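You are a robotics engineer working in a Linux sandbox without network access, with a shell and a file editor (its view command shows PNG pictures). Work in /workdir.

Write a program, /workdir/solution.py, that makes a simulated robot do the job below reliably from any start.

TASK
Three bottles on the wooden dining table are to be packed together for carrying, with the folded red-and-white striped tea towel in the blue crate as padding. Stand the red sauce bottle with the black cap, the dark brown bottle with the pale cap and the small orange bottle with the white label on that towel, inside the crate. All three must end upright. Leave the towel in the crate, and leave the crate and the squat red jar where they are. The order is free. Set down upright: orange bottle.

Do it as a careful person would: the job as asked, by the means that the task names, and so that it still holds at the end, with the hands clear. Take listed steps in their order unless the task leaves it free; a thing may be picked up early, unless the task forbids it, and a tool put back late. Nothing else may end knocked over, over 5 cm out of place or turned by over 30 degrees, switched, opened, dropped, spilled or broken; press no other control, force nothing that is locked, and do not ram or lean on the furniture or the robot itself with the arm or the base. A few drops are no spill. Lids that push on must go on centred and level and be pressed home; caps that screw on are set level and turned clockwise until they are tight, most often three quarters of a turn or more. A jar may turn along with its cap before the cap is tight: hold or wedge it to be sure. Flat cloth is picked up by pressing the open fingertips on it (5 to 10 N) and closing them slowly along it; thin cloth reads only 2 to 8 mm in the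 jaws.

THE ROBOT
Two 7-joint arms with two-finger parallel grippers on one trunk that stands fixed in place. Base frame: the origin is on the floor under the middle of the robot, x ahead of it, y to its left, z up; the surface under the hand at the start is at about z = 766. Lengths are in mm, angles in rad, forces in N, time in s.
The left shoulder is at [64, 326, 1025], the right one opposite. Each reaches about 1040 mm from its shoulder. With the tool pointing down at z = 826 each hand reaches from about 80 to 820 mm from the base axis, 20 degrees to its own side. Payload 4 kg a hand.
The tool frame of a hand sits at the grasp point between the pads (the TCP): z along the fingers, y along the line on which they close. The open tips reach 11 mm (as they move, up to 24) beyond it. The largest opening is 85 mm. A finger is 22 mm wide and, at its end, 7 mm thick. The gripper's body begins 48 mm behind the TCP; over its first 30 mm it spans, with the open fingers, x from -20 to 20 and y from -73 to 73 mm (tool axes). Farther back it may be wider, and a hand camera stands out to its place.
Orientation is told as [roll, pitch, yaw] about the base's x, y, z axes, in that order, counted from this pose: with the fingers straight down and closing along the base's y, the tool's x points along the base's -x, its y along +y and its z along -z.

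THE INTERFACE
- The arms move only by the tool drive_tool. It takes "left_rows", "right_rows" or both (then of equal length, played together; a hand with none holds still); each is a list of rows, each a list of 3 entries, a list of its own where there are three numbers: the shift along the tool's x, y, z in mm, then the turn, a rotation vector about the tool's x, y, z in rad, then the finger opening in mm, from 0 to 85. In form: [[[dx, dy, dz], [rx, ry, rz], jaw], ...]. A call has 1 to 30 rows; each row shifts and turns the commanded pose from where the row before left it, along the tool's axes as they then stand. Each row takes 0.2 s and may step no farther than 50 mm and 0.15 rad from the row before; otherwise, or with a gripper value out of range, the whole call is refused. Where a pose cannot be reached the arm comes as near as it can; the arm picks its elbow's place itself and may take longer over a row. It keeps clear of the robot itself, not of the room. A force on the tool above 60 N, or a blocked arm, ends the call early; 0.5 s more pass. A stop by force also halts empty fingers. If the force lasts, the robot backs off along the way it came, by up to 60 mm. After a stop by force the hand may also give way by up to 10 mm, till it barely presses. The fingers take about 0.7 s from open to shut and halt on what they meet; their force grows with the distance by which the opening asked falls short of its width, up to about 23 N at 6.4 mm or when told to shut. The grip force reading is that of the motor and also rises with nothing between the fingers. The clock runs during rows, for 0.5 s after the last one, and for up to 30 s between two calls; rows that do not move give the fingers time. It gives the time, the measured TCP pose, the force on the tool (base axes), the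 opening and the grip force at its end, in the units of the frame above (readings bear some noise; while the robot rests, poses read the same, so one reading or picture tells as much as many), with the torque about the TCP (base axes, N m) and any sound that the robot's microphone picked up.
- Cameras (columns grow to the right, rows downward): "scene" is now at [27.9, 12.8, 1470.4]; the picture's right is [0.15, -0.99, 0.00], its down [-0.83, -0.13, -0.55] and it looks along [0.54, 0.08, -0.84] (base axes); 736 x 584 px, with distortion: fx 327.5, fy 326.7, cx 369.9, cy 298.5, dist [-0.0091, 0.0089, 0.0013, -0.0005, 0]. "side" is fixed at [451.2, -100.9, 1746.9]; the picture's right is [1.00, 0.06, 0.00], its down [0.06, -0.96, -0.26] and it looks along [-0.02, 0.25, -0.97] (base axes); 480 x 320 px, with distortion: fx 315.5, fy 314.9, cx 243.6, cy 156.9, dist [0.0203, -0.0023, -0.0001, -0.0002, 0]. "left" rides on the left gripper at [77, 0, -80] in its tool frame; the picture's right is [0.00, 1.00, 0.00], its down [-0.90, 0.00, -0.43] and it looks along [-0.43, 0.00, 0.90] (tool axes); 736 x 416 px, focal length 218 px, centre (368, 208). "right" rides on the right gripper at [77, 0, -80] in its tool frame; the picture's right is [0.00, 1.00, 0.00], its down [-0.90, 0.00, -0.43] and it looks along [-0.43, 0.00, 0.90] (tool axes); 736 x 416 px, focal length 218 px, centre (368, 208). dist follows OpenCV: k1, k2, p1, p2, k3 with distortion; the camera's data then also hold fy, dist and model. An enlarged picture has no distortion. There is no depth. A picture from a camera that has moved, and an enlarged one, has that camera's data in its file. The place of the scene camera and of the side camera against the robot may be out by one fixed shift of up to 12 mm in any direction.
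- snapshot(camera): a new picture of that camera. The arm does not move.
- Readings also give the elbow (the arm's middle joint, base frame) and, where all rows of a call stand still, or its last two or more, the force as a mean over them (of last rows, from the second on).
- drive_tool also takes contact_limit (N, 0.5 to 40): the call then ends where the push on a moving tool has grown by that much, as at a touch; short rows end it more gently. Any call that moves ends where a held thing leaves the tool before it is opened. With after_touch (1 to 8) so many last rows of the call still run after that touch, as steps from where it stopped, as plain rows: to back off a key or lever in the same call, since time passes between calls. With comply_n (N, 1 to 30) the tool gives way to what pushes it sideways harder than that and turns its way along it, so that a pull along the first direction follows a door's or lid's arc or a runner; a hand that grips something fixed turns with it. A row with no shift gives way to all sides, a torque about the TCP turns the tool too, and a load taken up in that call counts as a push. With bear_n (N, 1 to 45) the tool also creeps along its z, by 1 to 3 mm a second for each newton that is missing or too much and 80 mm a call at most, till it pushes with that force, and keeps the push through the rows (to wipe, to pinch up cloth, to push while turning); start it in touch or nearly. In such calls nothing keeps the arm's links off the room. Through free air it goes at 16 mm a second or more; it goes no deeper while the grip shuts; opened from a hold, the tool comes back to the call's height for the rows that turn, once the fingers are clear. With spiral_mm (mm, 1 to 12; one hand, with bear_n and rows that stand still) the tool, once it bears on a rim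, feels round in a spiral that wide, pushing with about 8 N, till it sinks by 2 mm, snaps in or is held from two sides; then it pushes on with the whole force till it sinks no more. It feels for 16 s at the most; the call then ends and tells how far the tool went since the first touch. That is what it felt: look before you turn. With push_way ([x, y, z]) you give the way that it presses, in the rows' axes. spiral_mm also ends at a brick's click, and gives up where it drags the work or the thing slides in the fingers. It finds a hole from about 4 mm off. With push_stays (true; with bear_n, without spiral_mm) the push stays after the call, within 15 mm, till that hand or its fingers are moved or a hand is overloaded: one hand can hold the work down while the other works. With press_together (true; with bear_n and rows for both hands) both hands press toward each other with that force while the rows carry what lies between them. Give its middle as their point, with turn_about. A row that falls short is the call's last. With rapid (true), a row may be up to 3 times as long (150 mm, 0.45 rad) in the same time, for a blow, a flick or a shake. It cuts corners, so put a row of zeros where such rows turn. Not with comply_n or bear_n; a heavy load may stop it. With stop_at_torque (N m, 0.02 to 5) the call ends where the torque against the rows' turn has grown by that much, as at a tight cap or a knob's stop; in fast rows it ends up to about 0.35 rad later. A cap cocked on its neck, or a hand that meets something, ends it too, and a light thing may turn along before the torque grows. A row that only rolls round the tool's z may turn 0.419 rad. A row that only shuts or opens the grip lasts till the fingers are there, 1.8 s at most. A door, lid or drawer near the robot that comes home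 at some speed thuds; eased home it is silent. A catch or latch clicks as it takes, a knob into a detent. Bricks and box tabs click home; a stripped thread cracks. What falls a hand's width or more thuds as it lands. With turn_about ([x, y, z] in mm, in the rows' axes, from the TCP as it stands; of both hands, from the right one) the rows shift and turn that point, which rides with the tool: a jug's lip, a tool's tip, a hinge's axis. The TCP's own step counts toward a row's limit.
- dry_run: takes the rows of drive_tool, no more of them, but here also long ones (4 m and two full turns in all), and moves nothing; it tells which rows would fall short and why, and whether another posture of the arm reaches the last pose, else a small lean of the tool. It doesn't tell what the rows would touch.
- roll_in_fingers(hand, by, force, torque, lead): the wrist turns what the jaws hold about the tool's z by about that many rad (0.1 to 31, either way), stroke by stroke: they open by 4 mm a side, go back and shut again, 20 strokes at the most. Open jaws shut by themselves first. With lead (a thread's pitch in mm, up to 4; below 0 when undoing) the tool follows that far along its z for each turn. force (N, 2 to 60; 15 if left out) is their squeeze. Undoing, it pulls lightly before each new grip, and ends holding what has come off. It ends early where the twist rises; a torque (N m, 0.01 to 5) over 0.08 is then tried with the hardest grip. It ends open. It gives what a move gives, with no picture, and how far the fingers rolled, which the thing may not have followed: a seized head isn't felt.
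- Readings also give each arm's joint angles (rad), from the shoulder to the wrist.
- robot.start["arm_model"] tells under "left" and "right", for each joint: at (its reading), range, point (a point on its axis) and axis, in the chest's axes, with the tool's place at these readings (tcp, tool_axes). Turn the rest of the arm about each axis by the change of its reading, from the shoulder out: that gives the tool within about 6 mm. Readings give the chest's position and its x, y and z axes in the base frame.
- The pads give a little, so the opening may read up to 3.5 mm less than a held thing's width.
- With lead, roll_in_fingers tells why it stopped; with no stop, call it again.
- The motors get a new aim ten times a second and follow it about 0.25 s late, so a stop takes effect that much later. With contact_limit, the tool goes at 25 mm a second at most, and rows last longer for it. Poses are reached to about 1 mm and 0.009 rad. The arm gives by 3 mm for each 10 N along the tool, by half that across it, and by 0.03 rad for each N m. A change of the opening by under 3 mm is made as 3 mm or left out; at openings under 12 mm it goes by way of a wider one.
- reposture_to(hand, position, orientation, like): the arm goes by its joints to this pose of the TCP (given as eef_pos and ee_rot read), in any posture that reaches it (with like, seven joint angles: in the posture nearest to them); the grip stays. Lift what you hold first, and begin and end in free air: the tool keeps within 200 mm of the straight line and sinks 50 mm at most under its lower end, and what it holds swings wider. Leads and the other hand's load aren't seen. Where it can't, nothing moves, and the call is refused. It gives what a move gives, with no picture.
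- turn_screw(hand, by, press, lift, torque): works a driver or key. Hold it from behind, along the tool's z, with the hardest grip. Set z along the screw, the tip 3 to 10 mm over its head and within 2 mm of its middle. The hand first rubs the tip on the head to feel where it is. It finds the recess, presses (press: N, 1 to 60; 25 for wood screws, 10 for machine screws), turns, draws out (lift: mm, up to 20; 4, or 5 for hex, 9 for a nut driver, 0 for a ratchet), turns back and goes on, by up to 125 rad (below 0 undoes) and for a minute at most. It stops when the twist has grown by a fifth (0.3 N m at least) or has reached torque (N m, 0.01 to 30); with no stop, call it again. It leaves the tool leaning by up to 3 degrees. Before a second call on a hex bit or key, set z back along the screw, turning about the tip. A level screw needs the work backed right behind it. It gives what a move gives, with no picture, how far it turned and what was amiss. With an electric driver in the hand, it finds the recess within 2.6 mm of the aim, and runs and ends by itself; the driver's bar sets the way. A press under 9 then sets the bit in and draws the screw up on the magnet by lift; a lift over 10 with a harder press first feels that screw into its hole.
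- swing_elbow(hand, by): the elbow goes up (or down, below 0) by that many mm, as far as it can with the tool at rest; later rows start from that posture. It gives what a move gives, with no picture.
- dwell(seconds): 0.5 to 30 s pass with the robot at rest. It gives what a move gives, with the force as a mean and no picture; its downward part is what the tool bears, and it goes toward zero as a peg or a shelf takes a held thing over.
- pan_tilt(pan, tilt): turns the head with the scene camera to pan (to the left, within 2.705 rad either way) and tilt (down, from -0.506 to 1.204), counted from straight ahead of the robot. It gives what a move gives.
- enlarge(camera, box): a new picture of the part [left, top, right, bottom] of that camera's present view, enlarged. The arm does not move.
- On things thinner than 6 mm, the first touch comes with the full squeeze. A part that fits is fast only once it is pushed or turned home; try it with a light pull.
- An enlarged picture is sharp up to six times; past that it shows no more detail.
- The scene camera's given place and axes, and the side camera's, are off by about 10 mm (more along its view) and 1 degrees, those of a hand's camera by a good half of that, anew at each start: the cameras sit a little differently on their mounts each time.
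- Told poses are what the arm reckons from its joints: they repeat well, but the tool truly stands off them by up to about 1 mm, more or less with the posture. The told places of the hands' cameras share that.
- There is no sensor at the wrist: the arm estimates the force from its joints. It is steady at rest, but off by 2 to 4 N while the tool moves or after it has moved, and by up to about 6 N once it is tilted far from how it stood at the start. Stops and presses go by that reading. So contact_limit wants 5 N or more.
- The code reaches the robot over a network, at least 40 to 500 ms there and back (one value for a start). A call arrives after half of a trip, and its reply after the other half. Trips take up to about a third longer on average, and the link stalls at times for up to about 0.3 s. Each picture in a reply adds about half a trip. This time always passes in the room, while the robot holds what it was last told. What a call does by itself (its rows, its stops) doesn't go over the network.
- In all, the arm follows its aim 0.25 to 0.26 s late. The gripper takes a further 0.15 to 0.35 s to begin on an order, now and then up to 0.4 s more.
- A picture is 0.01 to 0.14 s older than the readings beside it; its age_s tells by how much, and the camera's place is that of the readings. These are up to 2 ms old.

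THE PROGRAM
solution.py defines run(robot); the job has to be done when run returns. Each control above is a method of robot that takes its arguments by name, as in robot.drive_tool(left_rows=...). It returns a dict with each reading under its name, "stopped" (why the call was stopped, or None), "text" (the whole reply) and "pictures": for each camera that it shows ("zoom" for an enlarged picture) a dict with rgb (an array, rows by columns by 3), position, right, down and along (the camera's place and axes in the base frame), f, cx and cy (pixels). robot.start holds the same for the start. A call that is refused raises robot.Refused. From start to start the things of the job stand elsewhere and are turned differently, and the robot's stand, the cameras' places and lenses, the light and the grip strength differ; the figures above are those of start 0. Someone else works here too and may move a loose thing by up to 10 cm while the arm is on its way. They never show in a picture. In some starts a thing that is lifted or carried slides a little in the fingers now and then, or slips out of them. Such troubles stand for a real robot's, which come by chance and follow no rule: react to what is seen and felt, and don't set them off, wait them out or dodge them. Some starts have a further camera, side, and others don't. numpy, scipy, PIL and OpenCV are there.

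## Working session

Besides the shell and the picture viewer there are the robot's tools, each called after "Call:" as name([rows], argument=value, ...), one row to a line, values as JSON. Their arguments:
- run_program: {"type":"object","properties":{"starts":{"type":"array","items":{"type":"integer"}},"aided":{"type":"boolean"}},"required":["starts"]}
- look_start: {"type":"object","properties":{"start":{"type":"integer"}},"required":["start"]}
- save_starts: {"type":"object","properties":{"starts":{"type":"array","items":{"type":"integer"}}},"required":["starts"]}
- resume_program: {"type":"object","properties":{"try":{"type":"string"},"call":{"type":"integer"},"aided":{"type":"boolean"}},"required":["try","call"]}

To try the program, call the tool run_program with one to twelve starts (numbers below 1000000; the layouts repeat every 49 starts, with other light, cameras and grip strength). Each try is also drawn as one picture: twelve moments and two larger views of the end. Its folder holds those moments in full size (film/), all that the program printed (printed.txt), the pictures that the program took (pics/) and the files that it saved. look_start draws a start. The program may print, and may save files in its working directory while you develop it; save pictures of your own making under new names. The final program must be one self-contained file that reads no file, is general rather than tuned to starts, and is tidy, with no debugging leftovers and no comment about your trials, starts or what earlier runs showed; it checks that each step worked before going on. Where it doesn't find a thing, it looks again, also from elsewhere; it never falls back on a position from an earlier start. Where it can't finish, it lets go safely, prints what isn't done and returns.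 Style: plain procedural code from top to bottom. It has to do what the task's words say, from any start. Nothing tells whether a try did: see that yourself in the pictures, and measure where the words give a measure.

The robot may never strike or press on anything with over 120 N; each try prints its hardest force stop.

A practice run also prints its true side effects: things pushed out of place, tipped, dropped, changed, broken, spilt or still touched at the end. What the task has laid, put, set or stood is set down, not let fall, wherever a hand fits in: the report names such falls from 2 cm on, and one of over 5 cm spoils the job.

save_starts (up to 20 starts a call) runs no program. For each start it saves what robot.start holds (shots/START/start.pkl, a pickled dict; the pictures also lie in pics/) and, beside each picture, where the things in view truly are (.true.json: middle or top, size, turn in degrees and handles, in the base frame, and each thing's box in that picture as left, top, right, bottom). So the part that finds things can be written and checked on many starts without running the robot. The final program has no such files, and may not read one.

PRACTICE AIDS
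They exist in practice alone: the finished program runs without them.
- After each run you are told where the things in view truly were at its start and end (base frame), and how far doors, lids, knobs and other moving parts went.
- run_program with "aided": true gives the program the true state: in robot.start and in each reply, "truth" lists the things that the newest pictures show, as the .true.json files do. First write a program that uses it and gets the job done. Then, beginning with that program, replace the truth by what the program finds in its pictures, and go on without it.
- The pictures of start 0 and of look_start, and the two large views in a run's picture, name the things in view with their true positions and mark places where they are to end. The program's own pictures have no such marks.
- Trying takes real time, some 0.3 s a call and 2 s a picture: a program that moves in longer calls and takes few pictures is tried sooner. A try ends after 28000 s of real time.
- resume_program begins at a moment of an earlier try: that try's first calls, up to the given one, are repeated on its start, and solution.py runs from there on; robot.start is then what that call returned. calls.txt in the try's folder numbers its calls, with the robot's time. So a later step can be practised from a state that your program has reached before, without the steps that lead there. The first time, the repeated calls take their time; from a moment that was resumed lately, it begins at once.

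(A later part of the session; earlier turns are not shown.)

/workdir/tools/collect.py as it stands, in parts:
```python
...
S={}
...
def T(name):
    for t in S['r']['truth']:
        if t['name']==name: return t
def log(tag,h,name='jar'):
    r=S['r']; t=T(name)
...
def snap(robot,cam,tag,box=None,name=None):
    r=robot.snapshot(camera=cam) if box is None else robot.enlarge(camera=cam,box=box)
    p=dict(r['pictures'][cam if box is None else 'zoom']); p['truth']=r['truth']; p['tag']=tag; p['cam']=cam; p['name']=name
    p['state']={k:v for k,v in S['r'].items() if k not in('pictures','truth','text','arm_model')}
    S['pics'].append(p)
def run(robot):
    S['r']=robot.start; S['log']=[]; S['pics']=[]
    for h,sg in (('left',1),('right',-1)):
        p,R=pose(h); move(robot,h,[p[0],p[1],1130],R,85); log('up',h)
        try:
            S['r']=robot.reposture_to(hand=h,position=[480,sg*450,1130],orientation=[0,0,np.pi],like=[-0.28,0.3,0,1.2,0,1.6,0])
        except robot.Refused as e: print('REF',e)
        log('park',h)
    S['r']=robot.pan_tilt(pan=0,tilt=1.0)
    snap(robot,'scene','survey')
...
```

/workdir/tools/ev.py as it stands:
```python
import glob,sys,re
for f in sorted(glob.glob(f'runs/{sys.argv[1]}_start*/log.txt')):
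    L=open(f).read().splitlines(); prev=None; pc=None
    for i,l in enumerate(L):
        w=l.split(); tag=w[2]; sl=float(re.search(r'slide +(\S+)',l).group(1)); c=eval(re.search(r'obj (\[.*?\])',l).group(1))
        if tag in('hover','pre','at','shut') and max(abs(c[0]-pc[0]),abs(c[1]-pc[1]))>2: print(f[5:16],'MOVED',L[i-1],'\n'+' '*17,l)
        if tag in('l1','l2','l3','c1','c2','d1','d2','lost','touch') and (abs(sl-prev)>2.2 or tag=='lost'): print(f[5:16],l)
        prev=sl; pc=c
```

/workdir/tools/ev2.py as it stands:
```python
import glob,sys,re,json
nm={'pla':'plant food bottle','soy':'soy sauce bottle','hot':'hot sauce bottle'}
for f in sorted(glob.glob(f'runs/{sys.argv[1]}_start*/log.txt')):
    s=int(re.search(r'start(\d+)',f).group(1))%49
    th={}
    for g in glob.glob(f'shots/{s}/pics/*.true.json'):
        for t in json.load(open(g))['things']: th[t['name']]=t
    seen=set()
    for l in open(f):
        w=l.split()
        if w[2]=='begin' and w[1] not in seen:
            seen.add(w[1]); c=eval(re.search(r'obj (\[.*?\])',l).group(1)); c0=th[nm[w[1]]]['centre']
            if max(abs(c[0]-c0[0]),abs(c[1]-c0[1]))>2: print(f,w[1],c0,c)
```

Call:
run_program(starts=[2,3,4,5,11,29,31,33,35,37], aided=true)

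```text
start 2: the program crashed; ended at 22 s after 7 calls; force stops 0; side effects: none; picture: runs/008_start2/film.png
truly, at the start (base frame, mm): hot sauce bottle middle [444.0, -413.0, 851.0], turned -6.0 degrees; folded tea towel middle [470.0, 30.0, 778.0], turned 90.0 degrees; soy sauce bottle middle [547.0, 262.0, 841.0], turned -96.0 degrees; plant food bottle middle [544.0, 376.0, 826.0], turned 180.0 degrees; jar middle [650.0, 330.0, 826.0], turned 90.0 degrees; recycling crate middle [470.0, 30.0, 816.0], turned 90.0 degrees
truly, at the end (base frame, mm): hot sauce bottle middle [444.0, -413.0, 851.0], turned -6.0 degrees; folded tea towel middle [470.0, 30.0, 778.0], turned 90.0 degrees; soy sauce bottle middle [547.0, 262.0, 841.0], turned -96.0 degrees; plant food bottle middle [544.0, 376.0, 826.0], turned 180.0 degrees; recycling crate middle [470.0, 30.0, 816.0], turned 90.0 degrees
Traceback (most recent call last):
  File "solution.py", line 49, in run
    move(robot,h,np.array([470,30,866])-R@np.array([20,0,240]),R,85); log('cal',h); snap(robot,h,'cal')
                                                                      ~~~^^^^^^^^^
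  File "solution.py", line 22, in log
    S['log'].append(f"{r['time']:6.1f} {name[:3]} {tag:6s} z {z:7.1f} Fz {r[h+'_ft_force'][2]:5.1f} gap {r[h+'_finger_gap']:5.1f} gf {r[h+'_grip_force']:5.1f} obj {t['centre']} tilt {t['tilt']} slide {z-t['foot_top_z'][1]:5.1f} "+(r['stopped'] or '')[:70]+' '+str(r.get('heard',''))+f" p {r[h+'_eef_pos']} q {np.round(r[h+'_joint angles'],2).tolist()}")
                                                                                                                                                                    ~^^^^^^^^^^
TypeError: 'NoneType' object is not subscriptable

start 3: the program crashed; ended at 22 s after 7 calls; force stops 0; side effects: none; picture: runs/008_start3/film.png
truly, at the start (base frame, mm): hot sauce bottle middle [352.0, -434.0, 851.0], turned -180.0 degrees; folded tea towel middle [470.0, 30.0, 778.0], turned 90.0 degrees; soy sauce bottle middle [522.0, 249.0, 841.0], turned -112.0 degrees; plant food bottle middle [525.0, 350.0, 826.0], turned 50.0 degrees; recycling crate middle [470.0, 30.0, 816.0], turned 90.0 degrees; jar middle [650.0, 330.0, 826.0], turned 90.0 degrees
truly, at the end (base frame, mm): hot sauce bottle middle [352.0, -434.0, 851.0], turned -180.0 degrees; folded tea towel middle [470.0, 30.0, 778.0], turned 90.0 degrees; soy sauce bottle middle [522.0, 249.0, 841.0], turned -112.0 degrees; plant food bottle middle [525.0, 350.0, 826.0], turned 50.0 degrees; recycling crate middle [470.0, 30.0, 816.0], turned 90.0 degrees
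Traceback (most recent call last):
  File "solution.py", line 49, in run
    move(robot,h,np.array([470,30,866])-R@np.array([20,0,240]),R,85); log('cal',h); snap(robot,h,'cal')
                                                                      ~~~^^^^^^^^^
  File "solution.py", line 22, in log
    S['log'].append(f"{r['time']:6.1f} {name[:3]} {tag:6s} z {z:7.1f} Fz {r[h+'_ft_force'][2]:5.1f} gap {r[h+'_finger_gap']:5.1f} gf {r[h+'_grip_force']:5.1f} obj {t['centre']} tilt {t['tilt']} slide {z-t['foot_top_z'][1]:5.1f} "+(r['stopped'] or '')[:70]+' '+str(r.get('heard',''))+f" p {r[h+'_eef_pos']} q {np.round(r[h+'_joint angles'],2).tolist()}")
                                                                                                                                                                    ~^^^^^^^^^^
TypeError: 'NoneType' object is not subscriptable

start 4: the program crashed; ended at 24 s after 7 calls; force stops 0; side effects: none; picture: runs/008_start4/film.png
truly, at the start (base frame, mm): hot sauce bottle middle [473.0, -152.0, 851.0], turned 63.0 degrees; folded tea towel middle [470.0, 30.0, 778.0], turned 90.0 degrees; soy sauce bottle middle [290.0, 352.0, 841.0], turned -109.0 degrees; plant food bottle middle [708.0, 260.0, 826.0], turned -1.0 degrees; recycling crate middle [470.0, 30.0, 816.0], turned 90.0 degrees; jar middle [650.0, 330.0, 826.0], turned 90.0 degrees
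truly, at the end (base frame, mm): hot sauce bottle middle [473.0, -152.0, 851.0], turned 63.0 degrees; folded tea towel middle [470.0, 30.0, 778.0], turned 90.0 degrees; soy sauce bottle middle [290.0, 352.0, 841.0], turned -109.0 degrees; plant food bottle middle [708.0, 260.0, 826.0], turned -1.0 degrees; recycling crate middle [470.0, 30.0, 816.0], turned 90.0 degrees
Traceback (most recent call last):
  File "solution.py", line 49, in run
    move(robot,h,np.array([470,30,866])-R@np.array([20,0,240]),R,85); log('cal',h); snap(robot,h,'cal')
                                                                      ~~~^^^^^^^^^
  File "solution.py", line 22, in log
    S['log'].append(f"{r['time']:6.1f} {name[:3]} {tag:6s} z {z:7.1f} Fz {r[h+'_ft_force'][2]:5.1f} gap {r[h+'_finger_gap']:5.1f} gf {r[h+'_grip_force']:5.1f} obj {t['centre']} tilt {t['tilt']} slide {z-t['foot_top_z'][1]:5.1f} "+(r['stopped'] or '')[:70]+' '+str(r.get('heard',''))+f" p {r[h+'_eef_pos']} q {np.round(r[h+'_joint angles'],2).tolist()}")
                                                                                                                                                                    ~^^^^^^^^^^
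TypeError: 'NoneType' object is not subscriptable

start 5: the program crashed; ended at 22 s after 7 calls; force stops 0; side effects: none; picture: runs/008_start5/film.png
truly, at the start (base frame, mm): hot sauce bottle middle [353.0, -230.0, 851.0], turned 172.0 degrees; folded tea towel middle [470.0, 30.0, 778.0], turned 90.0 degrees; soy sauce bottle middle [355.0, 346.0, 841.0], turned 51.0 degrees; plant food bottle middle [281.0, 129.0, 826.0], turned -64.0 degrees; recycling crate middle [470.0, 30.0, 816.0], turned 90.0 degrees; jar middle [650.0, 330.0, 826.0], turned 90.0 degrees
truly, at the end (base frame, mm): hot sauce bottle middle [353.0, -230.0, 851.0], turned 172.0 degrees; folded tea towel middle [470.0, 30.0, 778.0], turned 90.0 degrees; soy sauce bottle middle [355.0, 346.0, 841.0], turned 51.0 degrees; plant food bottle middle [281.0, 129.0, 826.0], turned -64.0 degrees; recycling crate middle [470.0, 30.0, 816.0], turned 90.0 degrees
Traceback (most recent call last):
  File "solution.py", line 49, in run
    move(robot,h,np.array([470,30,866])-R@np.array([20,0,240]),R,85); log('cal',h); snap(robot,h,'cal')
                                                                      ~~~^^^^^^^^^
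  File "solution.py", line 22, in log
    S['log'].append(f"{r['time']:6.1f} {name[:3]} {tag:6s} z {z:7.1f} Fz {r[h+'_ft_force'][2]:5.1f} gap {r[h+'_finger_gap']:5.1f} gf {r[h+'_grip_force']:5.1f} obj {t['centre']} tilt {t['tilt']} slide {z-t['foot_top_z'][1]:5.1f} "+(r['stopped'] or '')[:70]+' '+str(r.get('heard',''))+f" p {r[h+'_eef_pos']} q {np.round(r[h+'_joint angles'],2).tolist()}")
                                                                                                                                                                    ~^^^^^^^^^^
TypeError: 'NoneType' object is not subscriptable

start 11: the program crashed; ended at 24 s after 7 calls; force stops 0; side effects: none; picture: runs/008_start11/film.png
truly, at the start (base frame, mm): hot sauce bottle middle [451.0, -322.0, 851.0], turned -45.0 degrees; folded tea towel middle [470.0, 30.0, 778.0], turned 90.0 degrees; soy sauce bottle middle [259.0, 104.0, 841.0], turned -56.0 degrees; plant food bottle middle [654.0, 126.0, 826.0], turned -134.0 degrees; recycling crate middle [470.0, 30.0, 816.0], turned 90.0 degrees; jar middle [650.0, 330.0, 826.0], turned 90.0 degrees
truly, at the end (base frame, mm): hot sauce bottle middle [451.0, -322.0, 851.0], turned -45.0 degrees; folded tea towel middle [470.0, 30.0, 778.0], turned 90.0 degrees; soy sauce bottle middle [259.0, 104.0, 841.0], turned -56.0 degrees; plant food bottle middle [654.0, 126.0, 826.0], turned -134.0 degrees; recycling crate middle [470.0, 30.0, 816.0], turned 90.0 degrees
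Traceback (most recent call last):
  File "solution.py", line 49, in run
    move(robot,h,np.array([470,30,866])-R@np.array([20,0,240]),R,85); log('cal',h); snap(robot,h,'cal')
                                                                      ~~~^^^^^^^^^
  File "solution.py", line 22, in log
    S['log'].append(f"{r['time']:6.1f} {name[:3]} {tag:6s} z {z:7.1f} Fz {r[h+'_ft_force'][2]:5.1f} gap {r[h+'_finger_gap']:5.1f} gf {r[h+'_grip_force']:5.1f} obj {t['centre']} tilt {t['tilt']} slide {z-t['foot_top_z'][1]:5.1f} "+(r['stopped'] or '')[:70]+' '+str(r.get('heard',''))+f" p {r[h+'_eef_pos']} q {np.round(r[h+'_joint angles'],2).tolist()}")
                                                                                                                                                                    ~^^^^^^^^^^
TypeError: 'NoneType' object is not subscriptable

start 29: the program crashed; ended at 23 s after 7 calls; force stops 0; side effects: none; picture: runs/008_start29/film.png
truly, at the start (base frame, mm): hot sauce bottle middle [258.0, -242.0, 851.0], turned -170.0 degrees; folded tea towel middle [470.0, 30.0, 778.0], turned 90.0 degrees; soy sauce bottle middle [487.0, 361.0, 841.0], turned 103.0 degrees; plant food bottle middle [413.0, 376.0, 826.0], turned 176.0 degrees; recycling crate middle [470.0, 30.0, 816.0], turned 90.0 degrees; jar middle [650.0, 330.0, 826.0], turned 90.0 degrees
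truly, at the end (base frame, mm): hot sauce bottle middle [258.0, -242.0, 851.0], turned -170.0 degrees; folded tea towel middle [470.0, 30.0, 778.0], turned 90.0 degrees; soy sauce bottle middle [487.0, 361.0, 841.0], turned 103.0 degrees; plant food bottle middle [413.0, 376.0, 826.0], turned 176.0 degrees; recycling crate middle [470.0, 30.0, 816.0], turned 90.0 degrees
Traceback (most recent call last):
  File "solution.py", line 49, in run
    move(robot,h,np.array([470,30,866])-R@np.array([20,0,240]),R,85); log('cal',h); snap(robot,h,'cal')
                                                                      ~~~^^^^^^^^^
  File "solution.py", line 22, in log
    S['log'].append(f"{r['time']:6.1f} {name[:3]} {tag:6s} z {z:7.1f} Fz {r[h+'_ft_force'][2]:5.1f} gap {r[h+'_finger_gap']:5.1f} gf {r[h+'_grip_force']:5.1f} obj {t['centre']} tilt {t['tilt']} slide {z-t['foot_top_z'][1]:5.1f} "+(r['stopped'] or '')[:70]+' '+str(r.get('heard',''))+f" p {r[h+'_eef_pos']} q {np.round(r[h+'_joint angles'],2).tolist()}")
                                                                                                                                                                    ~^^^^^^^^^^
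TypeError: 'NoneType' object is not subscriptable

start 31: the program crashed; ended at 24 s after 7 calls; force stops 0; side effects: none; picture: runs/008_start31/film.png
truly, at the start (base frame, mm): hot sauce bottle middle [276.0, 5.0, 851.0], turned -88.0 degrees; folded tea towel middle [470.0, 30.0, 778.0], turned 90.0 degrees; soy sauce bottle middle [239.0, 120.0, 841.0], turned 98.0 degrees; plant food bottle middle [659.0, 136.0, 826.0], turned 111.0 degrees; recycling crate middle [470.0, 30.0, 816.0], turned 90.0 degrees; jar middle [650.0, 330.0, 826.0], turned 90.0 degrees
truly, at the end (base frame, mm): hot sauce bottle middle [276.0, 5.0, 851.0], turned -88.0 degrees; folded tea towel middle [470.0, 30.0, 778.0], turned 90.0 degrees; soy sauce bottle middle [239.0, 120.0, 841.0], turned 98.0 degrees; plant food bottle middle [659.0, 136.0, 826.0], turned 111.0 degrees; recycling crate middle [470.0, 30.0, 816.0], turned 90.0 degrees
Traceback (most recent call last):
  File "solution.py", line 49, in run
    move(robot,h,np.array([470,30,866])-R@np.array([20,0,240]),R,85); log('cal',h); snap(robot,h,'cal')
                                                                      ~~~^^^^^^^^^
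  File "solution.py", line 22, in log
    S['log'].append(f"{r['time']:6.1f} {name[:3]} {tag:6s} z {z:7.1f} Fz {r[h+'_ft_force'][2]:5.1f} gap {r[h+'_finger_gap']:5.1f} gf {r[h+'_grip_force']:5.1f} obj {t['centre']} tilt {t['tilt']} slide {z-t['foot_top_z'][1]:5.1f} "+(r['stopped'] or '')[:70]+' '+str(r.get('heard',''))+f" p {r[h+'_eef_pos']} q {np.round(r[h+'_joint angles'],2).tolist()}")
                                                                                                                                                                    ~^^^^^^^^^^
TypeError: 'NoneType' object is not subscriptable

start 33: the program crashed; ended at 22 s after 7 calls; force stops 0; side effects: none; picture: runs/008_start33/film.png
truly, at the start (base frame, mm): hot sauce bottle middle [428.0, -260.0, 851.0], turned 109.0 degrees; folded tea towel middle [470.0, 30.0, 778.0], turned 90.0 degrees; soy sauce bottle middle [292.0, 52.0, 841.0], turned 77.0 degrees; plant food bottle middle [684.0, 217.0, 826.0], turned 12.0 degrees; jar middle [650.0, 330.0, 826.0], turned 90.0 degrees; recycling crate middle [470.0, 30.0, 816.0], turned 90.0 degrees
truly, at the end (base frame, mm): hot sauce bottle middle [428.0, -260.0, 851.0], turned 109.0 degrees; folded tea towel middle [470.0, 30.0, 778.0], turned 90.0 degrees; soy sauce bottle middle [292.0, 52.0, 841.0], turned 77.0 degrees; plant food bottle middle [684.0, 217.0, 826.0], turned 12.0 degrees; recycling crate middle [470.0, 30.0, 816.0], turned 90.0 degrees
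Traceback (most recent call last):
  File "solution.py", line 49, in run
    move(robot,h,np.array([470,30,866])-R@np.array([20,0,240]),R,85); log('cal',h); snap(robot,h,'cal')
                                                                      ~~~^^^^^^^^^
  File "solution.py", line 22, in log
    S['log'].append(f"{r['time']:6.1f} {name[:3]} {tag:6s} z {z:7.1f} Fz {r[h+'_ft_force'][2]:5.1f} gap {r[h+'_finger_gap']:5.1f} gf {r[h+'_grip_force']:5.1f} obj {t['centre']} tilt {t['tilt']} slide {z-t['foot_top_z'][1]:5.1f} "+(r['stopped'] or '')[:70]+' '+str(r.get('heard',''))+f" p {r[h+'_eef_pos']} q {np.round(r[h+'_joint angles'],2).tolist()}")
                                                                                                                                                                    ~^^^^^^^^^^
TypeError: 'NoneType' object is not subscriptable

start 35: the program crashed; ended at 23 s after 7 calls; force stops 0; side effects: none; picture: runs/008_start35/film.png
truly, at the start (base frame, mm): hot sauce bottle middle [354.0, -281.0, 851.0], turned 90.0 degrees; folded tea towel middle [470.0, 30.0, 778.0], turned 90.0 degrees; soy sauce bottle middle [343.0, 373.0, 841.0], turned 92.0 degrees; plant food bottle middle [484.0, 379.0, 826.0], turned 22.0 degrees; recycling crate middle [470.0, 30.0, 816.0], turned 90.0 degrees; jar middle [650.0, 330.0, 826.0], turned 90.0 degrees
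truly, at the end (base frame, mm): hot sauce bottle middle [354.0, -281.0, 851.0], turned 90.0 degrees; folded tea towel middle [470.0, 30.0, 778.0], turned 90.0 degrees; soy sauce bottle middle [343.0, 373.0, 841.0], turned 92.0 degrees; plant food bottle middle [484.0, 379.0, 826.0], turned 22.0 degrees; recycling crate middle [470.0, 30.0, 816.0], turned 90.0 degrees
Traceback (most recent call last):
  File "solution.py", line 49, in run
    move(robot,h,np.array([470,30,866])-R@np.array([20,0,240]),R,85); log('cal',h); snap(robot,h,'cal')
                                                                      ~~~^^^^^^^^^
  File "solution.py", line 22, in log
    S['log'].append(f"{r['time']:6.1f} {name[:3]} {tag:6s} z {z:7.1f} Fz {r[h+'_ft_force'][2]:5.1f} gap {r[h+'_finger_gap']:5.1f} gf {r[h+'_grip_force']:5.1f} obj {t['centre']} tilt {t['tilt']} slide {z-t['foot_top_z'][1]:5.1f} "+(r['stopped'] or '')[:70]+' '+str(r.get('heard',''))+f" p {r[h+'_eef_pos']} q {np.round(r[h+'_joint angles'],2).tolist()}")
                                                                                                                                                                    ~^^^^^^^^^^
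TypeError: 'NoneType' object is not subscriptable

start 37: the program crashed; ended at 22 s after 7 calls; force stops 0; side effects: none; picture: runs/008_start37/film.png
truly, at the start (base frame, mm): hot sauce bottle middle [313.0, -401.0, 851.0], turned 90.0 degrees; folded tea towel middle [470.0, 30.0, 778.0], turned 90.0 degrees; soy sauce bottle middle [322.0, 270.0, 841.0], turned 78.0 degrees; plant food bottle middle [639.0, 99.0, 826.0], turned -25.0 degrees; recycling crate middle [470.0, 30.0, 816.0], turned 90.0 degrees; jar middle [650.0, 330.0, 826.0], turned 90.0 degrees
truly, at the end (base frame, mm): hot sauce bottle middle [313.0, -401.0, 851.0], turned 90.0 degrees; folded tea towel middle [470.0, 30.0, 778.0], turned 90.0 degrees; soy sauce bottle middle [322.0, 270.0, 841.0], turned 78.0 degrees; plant food bottle middle [639.0, 99.0, 826.0], turned -25.0 degrees; recycling crate middle [470.0, 30.0, 816.0], turned 90.0 degrees
Traceback (most recent call last):
  File "solution.py", line 49, in run
    move(robot,h,np.array([470,30,866])-R@np.array([20,0,240]),R,85); log('cal',h); snap(robot,h,'cal')
                                                                      ~~~^^^^^^^^^
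  File "solution.py", line 22, in log
    S['log'].append(f"{r['time']:6.1f} {name[:3]} {tag:6s} z {z:7.1f} Fz {r[h+'_ft_force'][2]:5.1f} gap {r[h+'_finger_gap']:5.1f} gf {r[h+'_grip_force']:5.1f} obj {t['centre']} tilt {t['tilt']} slide {z-t['foot_top_z'][1]:5.1f} "+(r['stopped'] or '')[:70]+' '+str(r.get('heard',''))+f" p {r[h+'_eef_pos']} q {np.round(r[h+'_joint angles'],2).tolist()}")
                                                                                                                                                                    ~^^^^^^^^^^
TypeError: 'NoneType' object is not subscriptable
```

```bash
cd /workdir; python3 - <<'E'
s=open('solution.py').read()
s=s.replace("""    for t in S['r']['truth']:
        if t['name']==name: return t
""","""    S.setdefault('T',{}).update({t['name']:t for t in S['r']['truth']})
    return S['T'][name]
""").replace("S['r']=robot.start; ","S['r']=robot.start; T('jar'); ")
s=s.replace("p['truth']=r['truth']","p['truth']=list({**S['T'],**{t['name']:t for t in r['truth']}}.values())")
open('solution.py','w').write(s); open('tools/collect.py','w').write(s)
E
```

```text
(no output)
```

Call:
run_program(starts=[2], aided=true)

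```text
start 2: the program ran to its end; ended at 114 s after 74 calls; force stops 0; side effects: none; picture: runs/009_start2/film.png
truly, at the start (base frame, mm): hot sauce bottle middle [444.0, -413.0, 851.0], turned -6.0 degrees; folded tea towel middle [470.0, 30.0, 778.0], turned 90.0 degrees; soy sauce bottle middle [547.0, 262.0, 841.0], turned -96.0 degrees; plant food bottle middle [544.0, 376.0, 826.0], turned 180.0 degrees; jar middle [650.0, 330.0, 826.0], turned 90.0 degrees; recycling crate middle [470.0, 30.0, 816.0], turned 90.0 degrees
truly, at the end (base frame, mm): hot sauce bottle middle [468.0, -9.0, 872.0], turned -6.0 degrees; folded tea towel middle [470.0, 30.0, 778.0], turned 90.0 degrees; soy sauce bottle middle [435.0, 67.0, 862.0], turned -96.0 degrees; plant food bottle middle [510.0, 67.0, 847.0], turned -178.0 degrees; jar middle [650.0, 330.0, 826.0], turned 90.0 degrees
```

Call:
run_program(starts=[3,4,5,11,29,31,33,37], aided=true)

```text
start 3: the program ran to its end; ended at 102 s after 74 calls; force stops 0; side effects: none; picture: runs/010_start3/film.png
truly, at the start (base frame, mm): hot sauce bottle middle [352.0, -434.0, 851.0], turned -180.0 degrees; folded tea towel middle [470.0, 30.0, 778.0], turned 90.0 degrees; soy sauce bottle middle [522.0, 249.0, 841.0], turned -112.0 degrees; plant food bottle middle [525.0, 350.0, 826.0], turned 50.0 degrees; recycling crate middle [470.0, 30.0, 816.0], turned 90.0 degrees; jar middle [650.0, 330.0, 826.0], turned 90.0 degrees
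truly, at the end (base frame, mm): hot sauce bottle middle [470.0, -13.0, 872.0], turned -180.0 degrees; folded tea towel middle [470.0, 30.0, 778.0], turned 90.0 degrees; soy sauce bottle middle [434.0, 66.0, 862.0], turned -112.0 degrees; plant food bottle middle [510.0, 67.0, 847.0], turned 50.0 degrees; jar middle [650.0, 330.0, 826.0], turned 90.0 degrees

start 4: the program ran to its end; ended at 183 s after 104 calls; force stops 0; side effects: none; picture: runs/010_start4/film.png
truly, at the start (base frame, mm): hot sauce bottle middle [473.0, -152.0, 851.0], turned 63.0 degrees; folded tea towel middle [470.0, 30.0, 778.0], turned 90.0 degrees; soy sauce bottle middle [290.0, 352.0, 841.0], turned -109.0 degrees; plant food bottle middle [708.0, 260.0, 826.0], turned -1.0 degrees; recycling crate middle [470.0, 30.0, 816.0], turned 90.0 degrees; jar middle [650.0, 330.0, 826.0], turned 90.0 degrees
truly, at the end (base frame, mm): hot sauce bottle middle [468.0, -12.0, 872.0], turned 67.0 degrees; folded tea towel middle [470.0, 30.0, 778.0], turned 90.0 degrees; soy sauce bottle middle [432.0, 65.0, 862.0], turned -102.0 degrees; plant food bottle middle [510.0, 65.0, 847.0], turned 1.0 degrees; jar middle [650.0, 330.0, 826.0], turned 90.0 degrees

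start 5: the program ran to its end; ended at 107 s after 74 calls; force stops 0; side effects: none; picture: runs/010_start5/film.png
truly, at the start (base frame, mm): hot sauce bottle middle [353.0, -230.0, 851.0], turned 172.0 degrees; folded tea towel middle [470.0, 30.0, 778.0], turned 90.0 degrees; soy sauce bottle middle [355.0, 346.0, 841.0], turned 51.0 degrees; plant food bottle middle [281.0, 129.0, 826.0], turned -64.0 degrees; recycling crate middle [470.0, 30.0, 816.0], turned 90.0 degrees; jar middle [650.0, 330.0, 826.0], turned 90.0 degrees
truly, at the end (base frame, mm): hot sauce bottle middle [470.0, -10.0, 872.0], turned 172.0 degrees; folded tea towel middle [470.0, 30.0, 778.0], turned 90.0 degrees; soy sauce bottle middle [435.0, 67.0, 862.0], turned 52.0 degrees; plant food bottle middle [510.0, 66.0, 847.0], turned -64.0 degrees; jar middle [650.0, 330.0, 826.0], turned 90.0 degrees

start 11: the program ran to its end; ended at 137 s after 84 calls; force stops 0; side effects: none; picture: runs/010_start11/film.png
truly, at the start (base frame, mm): hot sauce bottle middle [451.0, -322.0, 851.0], turned -45.0 degrees; folded tea towel middle [470.0, 30.0, 778.0], turned 90.0 degrees; soy sauce bottle middle [259.0, 104.0, 841.0], turned -56.0 degrees; plant food bottle middle [654.0, 126.0, 826.0], turned -134.0 degrees; recycling crate middle [470.0, 30.0, 816.0], turned 90.0 degrees; jar middle [650.0, 330.0, 826.0], turned 90.0 degrees
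truly, at the end (base frame, mm): hot sauce bottle middle [469.0, -11.0, 872.0], turned -41.0 degrees; folded tea towel middle [470.0, 30.0, 778.0], turned 90.0 degrees; soy sauce bottle middle [434.0, 66.0, 862.0], turned -60.0 degrees; plant food bottle middle [511.0, 67.0, 847.0], turned -135.0 degrees; jar middle [650.0, 330.0, 826.0], turned 90.0 degrees

start 29: the program ran to its end; ended at 125 s after 74 calls; force stops 0; side effects: none; picture: runs/010_start29/film.png
truly, at the start (base frame, mm): hot sauce bottle middle [258.0, -242.0, 851.0], turned -170.0 degrees; folded tea towel middle [470.0, 30.0, 778.0], turned 90.0 degrees; soy sauce bottle middle [487.0, 361.0, 841.0], turned 103.0 degrees; plant food bottle middle [413.0, 376.0, 826.0], turned 176.0 degrees; recycling crate middle [470.0, 30.0, 816.0], turned 90.0 degrees; jar middle [650.0, 330.0, 826.0], turned 90.0 degrees
truly, at the end (base frame, mm): hot sauce bottle middle [469.0, -11.0, 872.0], turned -171.0 degrees; folded tea towel middle [470.0, 30.0, 778.0], turned 90.0 degrees; soy sauce bottle middle [434.0, 68.0, 862.0], turned 103.0 degrees; plant food bottle middle [510.0, 66.0, 847.0], turned 175.0 degrees; jar middle [650.0, 330.0, 826.0], turned 90.0 degrees

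start 31: the program ran to its end; ended at 141 s after 84 calls; force stops 0; side effects: none; picture: runs/010_start31/film.png
truly, at the start (base frame, mm): hot sauce bottle middle [276.0, 5.0, 851.0], turned -88.0 degrees; folded tea towel middle [470.0, 30.0, 778.0], turned 90.0 degrees; soy sauce bottle middle [239.0, 120.0, 841.0], turned 98.0 degrees; plant food bottle middle [659.0, 136.0, 826.0], turned 111.0 degrees; recycling crate middle [470.0, 30.0, 816.0], turned 90.0 degrees; jar middle [650.0, 330.0, 826.0], turned 90.0 degrees
truly, at the end (base frame, mm): hot sauce bottle middle [471.0, -10.0, 872.0], turned -93.0 degrees; folded tea towel middle [470.0, 30.0, 778.0], turned 90.0 degrees; soy sauce bottle middle [433.0, 66.0, 862.0], turned 98.0 degrees; plant food bottle middle [512.0, 66.0, 847.0], turned 115.0 degrees; jar middle [650.0, 330.0, 826.0], turned 90.0 degrees

start 33: the program ran to its end; ended at 112 s after 74 calls; force stops 0; side effects: none; picture: runs/010_start33/film.png
truly, at the start (base frame, mm): hot sauce bottle middle [428.0, -260.0, 851.0], turned 109.0 degrees; folded tea towel middle [470.0, 30.0, 778.0], turned 90.0 degrees; soy sauce bottle middle [292.0, 52.0, 841.0], turned 77.0 degrees; plant food bottle middle [684.0, 217.0, 826.0], turned 12.0 degrees; jar middle [650.0, 330.0, 826.0], turned 90.0 degrees; recycling crate middle [470.0, 30.0, 816.0], turned 90.0 degrees
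truly, at the end (base frame, mm): hot sauce bottle middle [470.0, -11.0, 872.0], turned 110.0 degrees; folded tea towel middle [470.0, 30.0, 778.0], turned 90.0 degrees; soy sauce bottle middle [434.0, 66.0, 862.0], turned 77.0 degrees; plant food bottle middle [510.0, 66.0, 847.0], turned 12.0 degrees; jar middle [650.0, 330.0, 826.0], turned 90.0 degrees

start 37: the program ran to its end; ended at 114 s after 74 calls; force stops 0; side effects: none; picture: runs/010_start37/film.png
truly, at the start (base frame, mm): hot sauce bottle middle [313.0, -401.0, 851.0], turned 90.0 degrees; folded tea towel middle [470.0, 30.0, 778.0], turned 90.0 degrees; soy sauce bottle middle [322.0, 270.0, 841.0], turned 78.0 degrees; plant food bottle middle [639.0, 99.0, 826.0], turned -25.0 degrees; recycling crate middle [470.0, 30.0, 816.0], turned 90.0 degrees; jar middle [650.0, 330.0, 826.0], turned 90.0 degrees
truly, at the end (base frame, mm): hot sauce bottle middle [469.0, -9.0, 872.0], turned 90.0 degrees; folded tea towel middle [470.0, 30.0, 778.0], turned 90.0 degrees; soy sauce bottle middle [434.0, 67.0, 862.0], turned 78.0 degrees; plant food bottle middle [510.0, 67.0, 847.0], turned -25.0 degrees; jar middle [650.0, 330.0, 826.0], turned 90.0 degrees
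```

```bash
cd /workdir; python3 tools/ev.py 010 | cut -c1-130 | grep -E 'MOVED|lost'; python3 tools/ev2.py 010; python3 - <<'E'
import pickle,cv2,numpy as np
P=pickle.load(open(f'runs/009_start2/pics.pkl','rb'))
ims=[p['rgb'][:,:,::-1] for p in P if p['tag']=='cal']
cv2.imwrite('view/z.png',cv2.resize(np.vstack([np.hstack(ims[:3]),np.hstack(ims[3:])]),None,fx=.7,fy=.7,interpolation=cv2.INTER_AREA))
E
```

```text
010_start11   60.4 pla lost   z   942.0 Fz   0.4 gap   0.0 gf  22.5 obj [652.0, 131.0, 826.0] tilt 0 slide  56.0   p [654.0, 126.3
010_start31  115.4 hot lost   z   990.9 Fz   1.0 gap   0.0 gf  17.2 obj [274.0, 1.0, 851.0] tilt 0 slide  54.9   p [275.7, 5.5, 99
010_start4/   91.2 soy lost   z   970.8 Fz  -0.5 gap   0.0 gf  27.1 obj [291.0, 352.0, 841.0] tilt 0 slide  54.8   p [290.2, 351.7
010_start4/  104.3 soy lost   z   971.4 Fz  -0.2 gap   0.0 gf  26.8 obj [293.0, 352.0, 841.0] tilt 0 slide  55.4   p [291.2, 351.8
010_start4/  150.7 hot lost   z   991.3 Fz   0.7 gap   0.0 gf  27.4 obj [472.0, -155.0, 851.0] tilt 0 slide  55.3   p [473.2, -152
```

View /workdir/view/z.png

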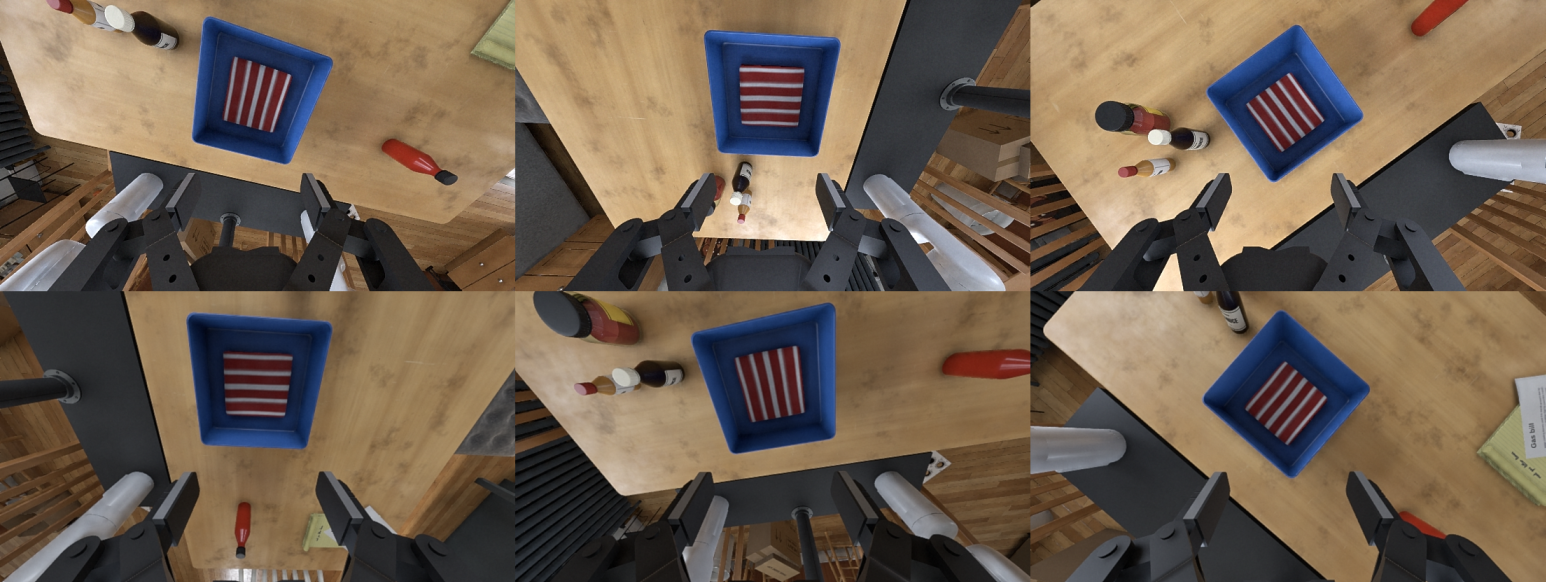

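```bash
cd /workdir && ls . tools runs view | head -120 && cat tools/base_aided.py && cat tools/collect.py
```

```text
.:
pics
runs
shots
solution.py
start0
tools
view

runs:
003_start0
004_start0
004_start1
004_start2
004_start3
005_start1
005_start10
005_start11
005_start12
005_start13
005_start14
005_start4
005_start5
005_start6
005_start7
005_start8
005_start9
006_start15
006_start16
006_start17
006_start18
006_start19
006_start20
006_start21
006_start22
006_start23
006_start24
006_start25
006_start26
007_start16
007_start36
007_start5
008_start11
008_start2
008_start29
008_start3
008_start31
008_start33
008_start35
008_start37
008_start4
008_start5
009_start2
010_start11
010_start29
010_start3
010_start31
010_start33
010_start37
010_start4
010_start5

tools:
base_aided.py
collect.py
ev.py
ev2.py
fing.py
fing2.py
mont.py
prof.py
summ.py

view:
m1.png
m2.png
z.png
import numpy as np, pickle, time
from scipy.spatial.transform import Rotation as Rot
R0=np.diag([-1.,1,-1])
S={}
def pose(h):
    r=S['r']; return np.array(r[h+'_eef_pos'],float), Rot.from_euler('xyz',r[h+'_ee_rot']).as_matrix()@R0
def down(yaw,lean=0): return Rot.from_euler('xyz',[0,lean,yaw]).as_matrix()@R0
def rows_to(p,R,p1,R1,jaw,step=45,turn=0.14):
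    rv=Rot.from_matrix(R.T@R1).as_rotvec()
    n=int(max(1,np.ceil(np.linalg.norm(p1-p)/step),np.ceil(np.linalg.norm(rv)/turn)))
    out=[]
    for i in range(n):
        Ri=R@Rot.from_rotvec(rv*i/n).as_matrix()
        out.append([(Ri.T@(p1-p)/n).tolist(),(rv/n).tolist(),jaw])
    return out
def T(name):
    for t in S['r']['truth']:
        if t['name']==name: return t
def log(tag,h,name='jar'):
    r=S['r']; t=T(name)
    z=r[h+'_eef_pos'][2]
    S['log'].append(f"{r['time']:6.1f} {name[:3]} {tag:6s} z {z:7.1f} Fz {r[h+'_ft_force'][2]:5.1f} gap {r[h+'_finger_gap']:5.1f} gf {r[h+'_grip_force']:5.1f} obj {t['centre']} tilt {t['tilt']} slide {z-t['foot_top_z'][1]:5.1f} "+(r['stopped'] or '')[:70]+' '+str(r.get('heard',''))+f" p {r[h+'_eef_pos']} q {np.round(r[h+'_joint angles'],2).tolist()}")
def move(robot,h,p1,R1,jaw,step=45,**kw):
    p,R=pose(h); rows=rows_to(p,R,np.array(p1,float),R1,jaw,step)
    while rows:
        S['r']=robot.drive_tool(**{h+'_rows':rows[:30]},**kw); rows=rows[30:]
        if S['r']['stopped']: break
def jaws(robot,h,j,n=1):
    S['r']=robot.drive_tool(**{h+'_rows':[[[0,0,0],[0,0,0],j]]*n})
def snap(robot,cam,tag,box=None,name=None):
    r=robot.snapshot(camera=cam) if box is None else robot.enlarge(camera=cam,box=box)
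    p=dict(r['pictures'][cam if box is None else 'zoom']); p['truth']=r['truth']; p['tag']=tag; p['cam']=cam; p['name']=name
    p['state']={k:v for k,v in S['r'].items() if k not in('pictures','truth','text','arm_model')}
    S['pics'].append(p)
import numpy as np, pickle, time
from scipy.spatial.transform import Rotation as Rot
R0=np.diag([-1.,1,-1])
S={}
def pose(h):
    r=S['r']; return np.array(r[h+'_eef_pos'],float), Rot.from_euler('xyz',r[h+'_ee_rot']).as_matrix()@R0
def down(yaw,lean=0): return Rot.from_euler('xyz',[0,lean,yaw]).as_matrix()@R0
def rows_to(p,R,p1,R1,jaw,step=45,turn=0.14):
    rv=Rot.from_matrix(R.T@R1).as_rotvec()
    n=int(max(1,np.ceil(np.linalg.norm(p1-p)/step),np.ceil(np.linalg.norm(rv)/turn)))
    out=[]
    for i in range(n):
        Ri=R@Rot.from_rotvec(rv*i/n).as_matrix()
        out.append([(Ri.T@(p1-p)/n).tolist(),(rv/n).tolist(),jaw])
    return out
def T(name):
    S.setdefault('T',{}).update({t['name']:t for t in S['r']['truth']})
    return S['T'][name]
def log(tag,h,name='jar'):
    r=S['r']; t=T(name)
    z=r[h+'_eef_pos'][2]
    S['log'].append(f"{r['time']:6.1f} {name[:3]} {tag:6s} z {z:7.1f} Fz {r[h+'_ft_force'][2]:5.1f} gap {r[h+'_finger_gap']:5.1f} gf {r[h+'_grip_force']:5.1f} obj {t['centre']} tilt {t['tilt']} slide {z-t['foot_top_z'][1]:5.1f} "+(r['stopped'] or '')[:70]+' '+str(r.get('heard',''))+f" p {r[h+'_eef_pos']} q {np.round(r[h+'_joint angles'],2).tolist()}")
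def move(robot,h,p1,R1,jaw,step=45,**kw):
    p,R=pose(h); rows=rows_to(p,R,np.array(p1,float),R1,jaw,step)
    while rows:
        S['r']=robot.drive_tool(**{h+'_rows':rows[:30]},**kw); rows=rows[30:]
        if S['r']['stopped']: break
def jaws(robot,h,j,n=1):
    S['r']=robot.drive_tool(**{h+'_rows':[[[0,0,0],[0,0,0],j]]*n})
def snap(robot,cam,tag,box=None,name=None):
    r=robot.snapshot(camera=cam) if box is None else robot.enlarge(camera=cam,box=box)
    p=dict(r['pictures'][cam if box is None else 'zoom']); p['truth']=list({**S['T'],**{t['name']:t for t in r['truth']}}.values()); p['tag']=tag; p['cam']=cam; p['name']=name
    p['state']={k:v for k,v in S['r'].items() if k not in('pictures','truth','text','arm_model')}
    S['pics'].append(p)
def run(robot):
    S['r']=robot.start; T('jar'); S['log']=[]; S['pics']=[]
    for h,sg in (('left',1),('right',-1)):
        p,R=pose(h); move(robot,h,[p[0],p[1],1130],R,85); log('up',h)
        try:
            S['r']=robot.reposture_to(hand=h,position=[480,sg*450,1130],orientation=[0,0,np.pi],like=[-0.28,0.3,0,1.2,0,1.6,0])
        except robot.Refused as e: print('REF',e)
        log('park',h)
    S['r']=robot.pan_tilt(pan=0,tilt=1.0)
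    snap(robot,'scene','survey')
    for h,sg in (('left',1),('right',-1)):
        az=np.arctan2(30-sg*330,410)
        for yaw,lean in ((0.9,0),(-0.9,0),(0,0.45)):
            R=down(np.pi+az+yaw,lean)
            move(robot,h,np.array([470,30,866])-R@np.array([20,0,240]),R,85); log('cal',h); snap(robot,h,'cal')
        move(robot,h,[480,sg*450,1130],down(np.pi),85)
    for name,H,slot in (('plant food bottle',120,(40,36)),('soy sauce bottle',150,(-36,36)),('hot sauce bottle',170,(0,-40))):
      h='right' if name[0]=='h' else 'left'; sg=1 if h=='left' else -1
      for attempt in range(4):
        c=T(name)['centre']; log('begin',h,name)
        if T(name)['tilt']>10: break
        az=np.arctan2(c[1]-sg*330,c[0]-60); lean=0.4 if np.hypot(c[1]-sg*330,c[0]-60)>560 else 0
        R=down(np.pi+(az if lean else np.random.uniform(-1,1)),lean)
        move(robot,h,[c[0],c[1],1030],R,60); log('hover',h,name); snap(robot,h,'hover',name=name)
        for i in range(3):
            c=T(name)['centre']
            move(robot,h,[c[0]+np.random.uniform(-3,3),c[1]+np.random.uniform(-3,3),766+H+45],R,60); log('pre',h,name); snap(robot,h,'pre',[218,120,518,290],name=name)
            if np.hypot(*(np.array(T(name)['centre'])-c)[:2])<2: break
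        c=T(name)['centre']
        move(robot,h,[c[0],c[1],766+H-2],R,60,step=25); log('at',h,name); snap(robot,h,'at',[218,140,518,310],name=name)
        jaws(robot,h,0); log('shut',h,name)
        w=T('folded tea towel')['centre']
        x,y=w[0]+slot[0],w[1]+slot[1]
        lost=False
        for tag,P in (('l1',[c[0],c[1],766+H+55]),('l3',[c[0],c[1],766+H+205]),('c2',[x,y,766+H+205]),('d2',[x,y,766+H+50])):
            move(robot,h,P,R,0,step=30); log(tag,h,name)
            if S['r'][h+'_finger_gap']<10: lost=True; break
            if tag=='l1': snap(robot,h,'held',[218,140,518,310],name=name)
            if tag=='c2': snap(robot,h,'over',name=name)
        if lost:
            S['r']=robot.dwell(seconds=1.5); log('lost',h,name)
            p,_=pose(h); move(robot,h,[p[0],p[1],1060],R,60)
            continue
        move(robot,h,[x,y,766+H+5],R,0,step=5,contact_limit=5); log('touch',h,name)
        jaws(robot,h,55); log('open',h,name)
        move(robot,h,[x,y,1030],R,55); log('up',h,name); snap(robot,h,'up',name=name)
        break
      if name[0]!='p': move(robot,h,[480,sg*450,1130],down(np.pi),85); log('park',h,name)
    snap(robot,'scene','end')
    open('log.txt','w').write('\n'.join(S['log'])+'\n')
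    pickle.dump(S['pics'],open('pics.pkl','wb'))
```

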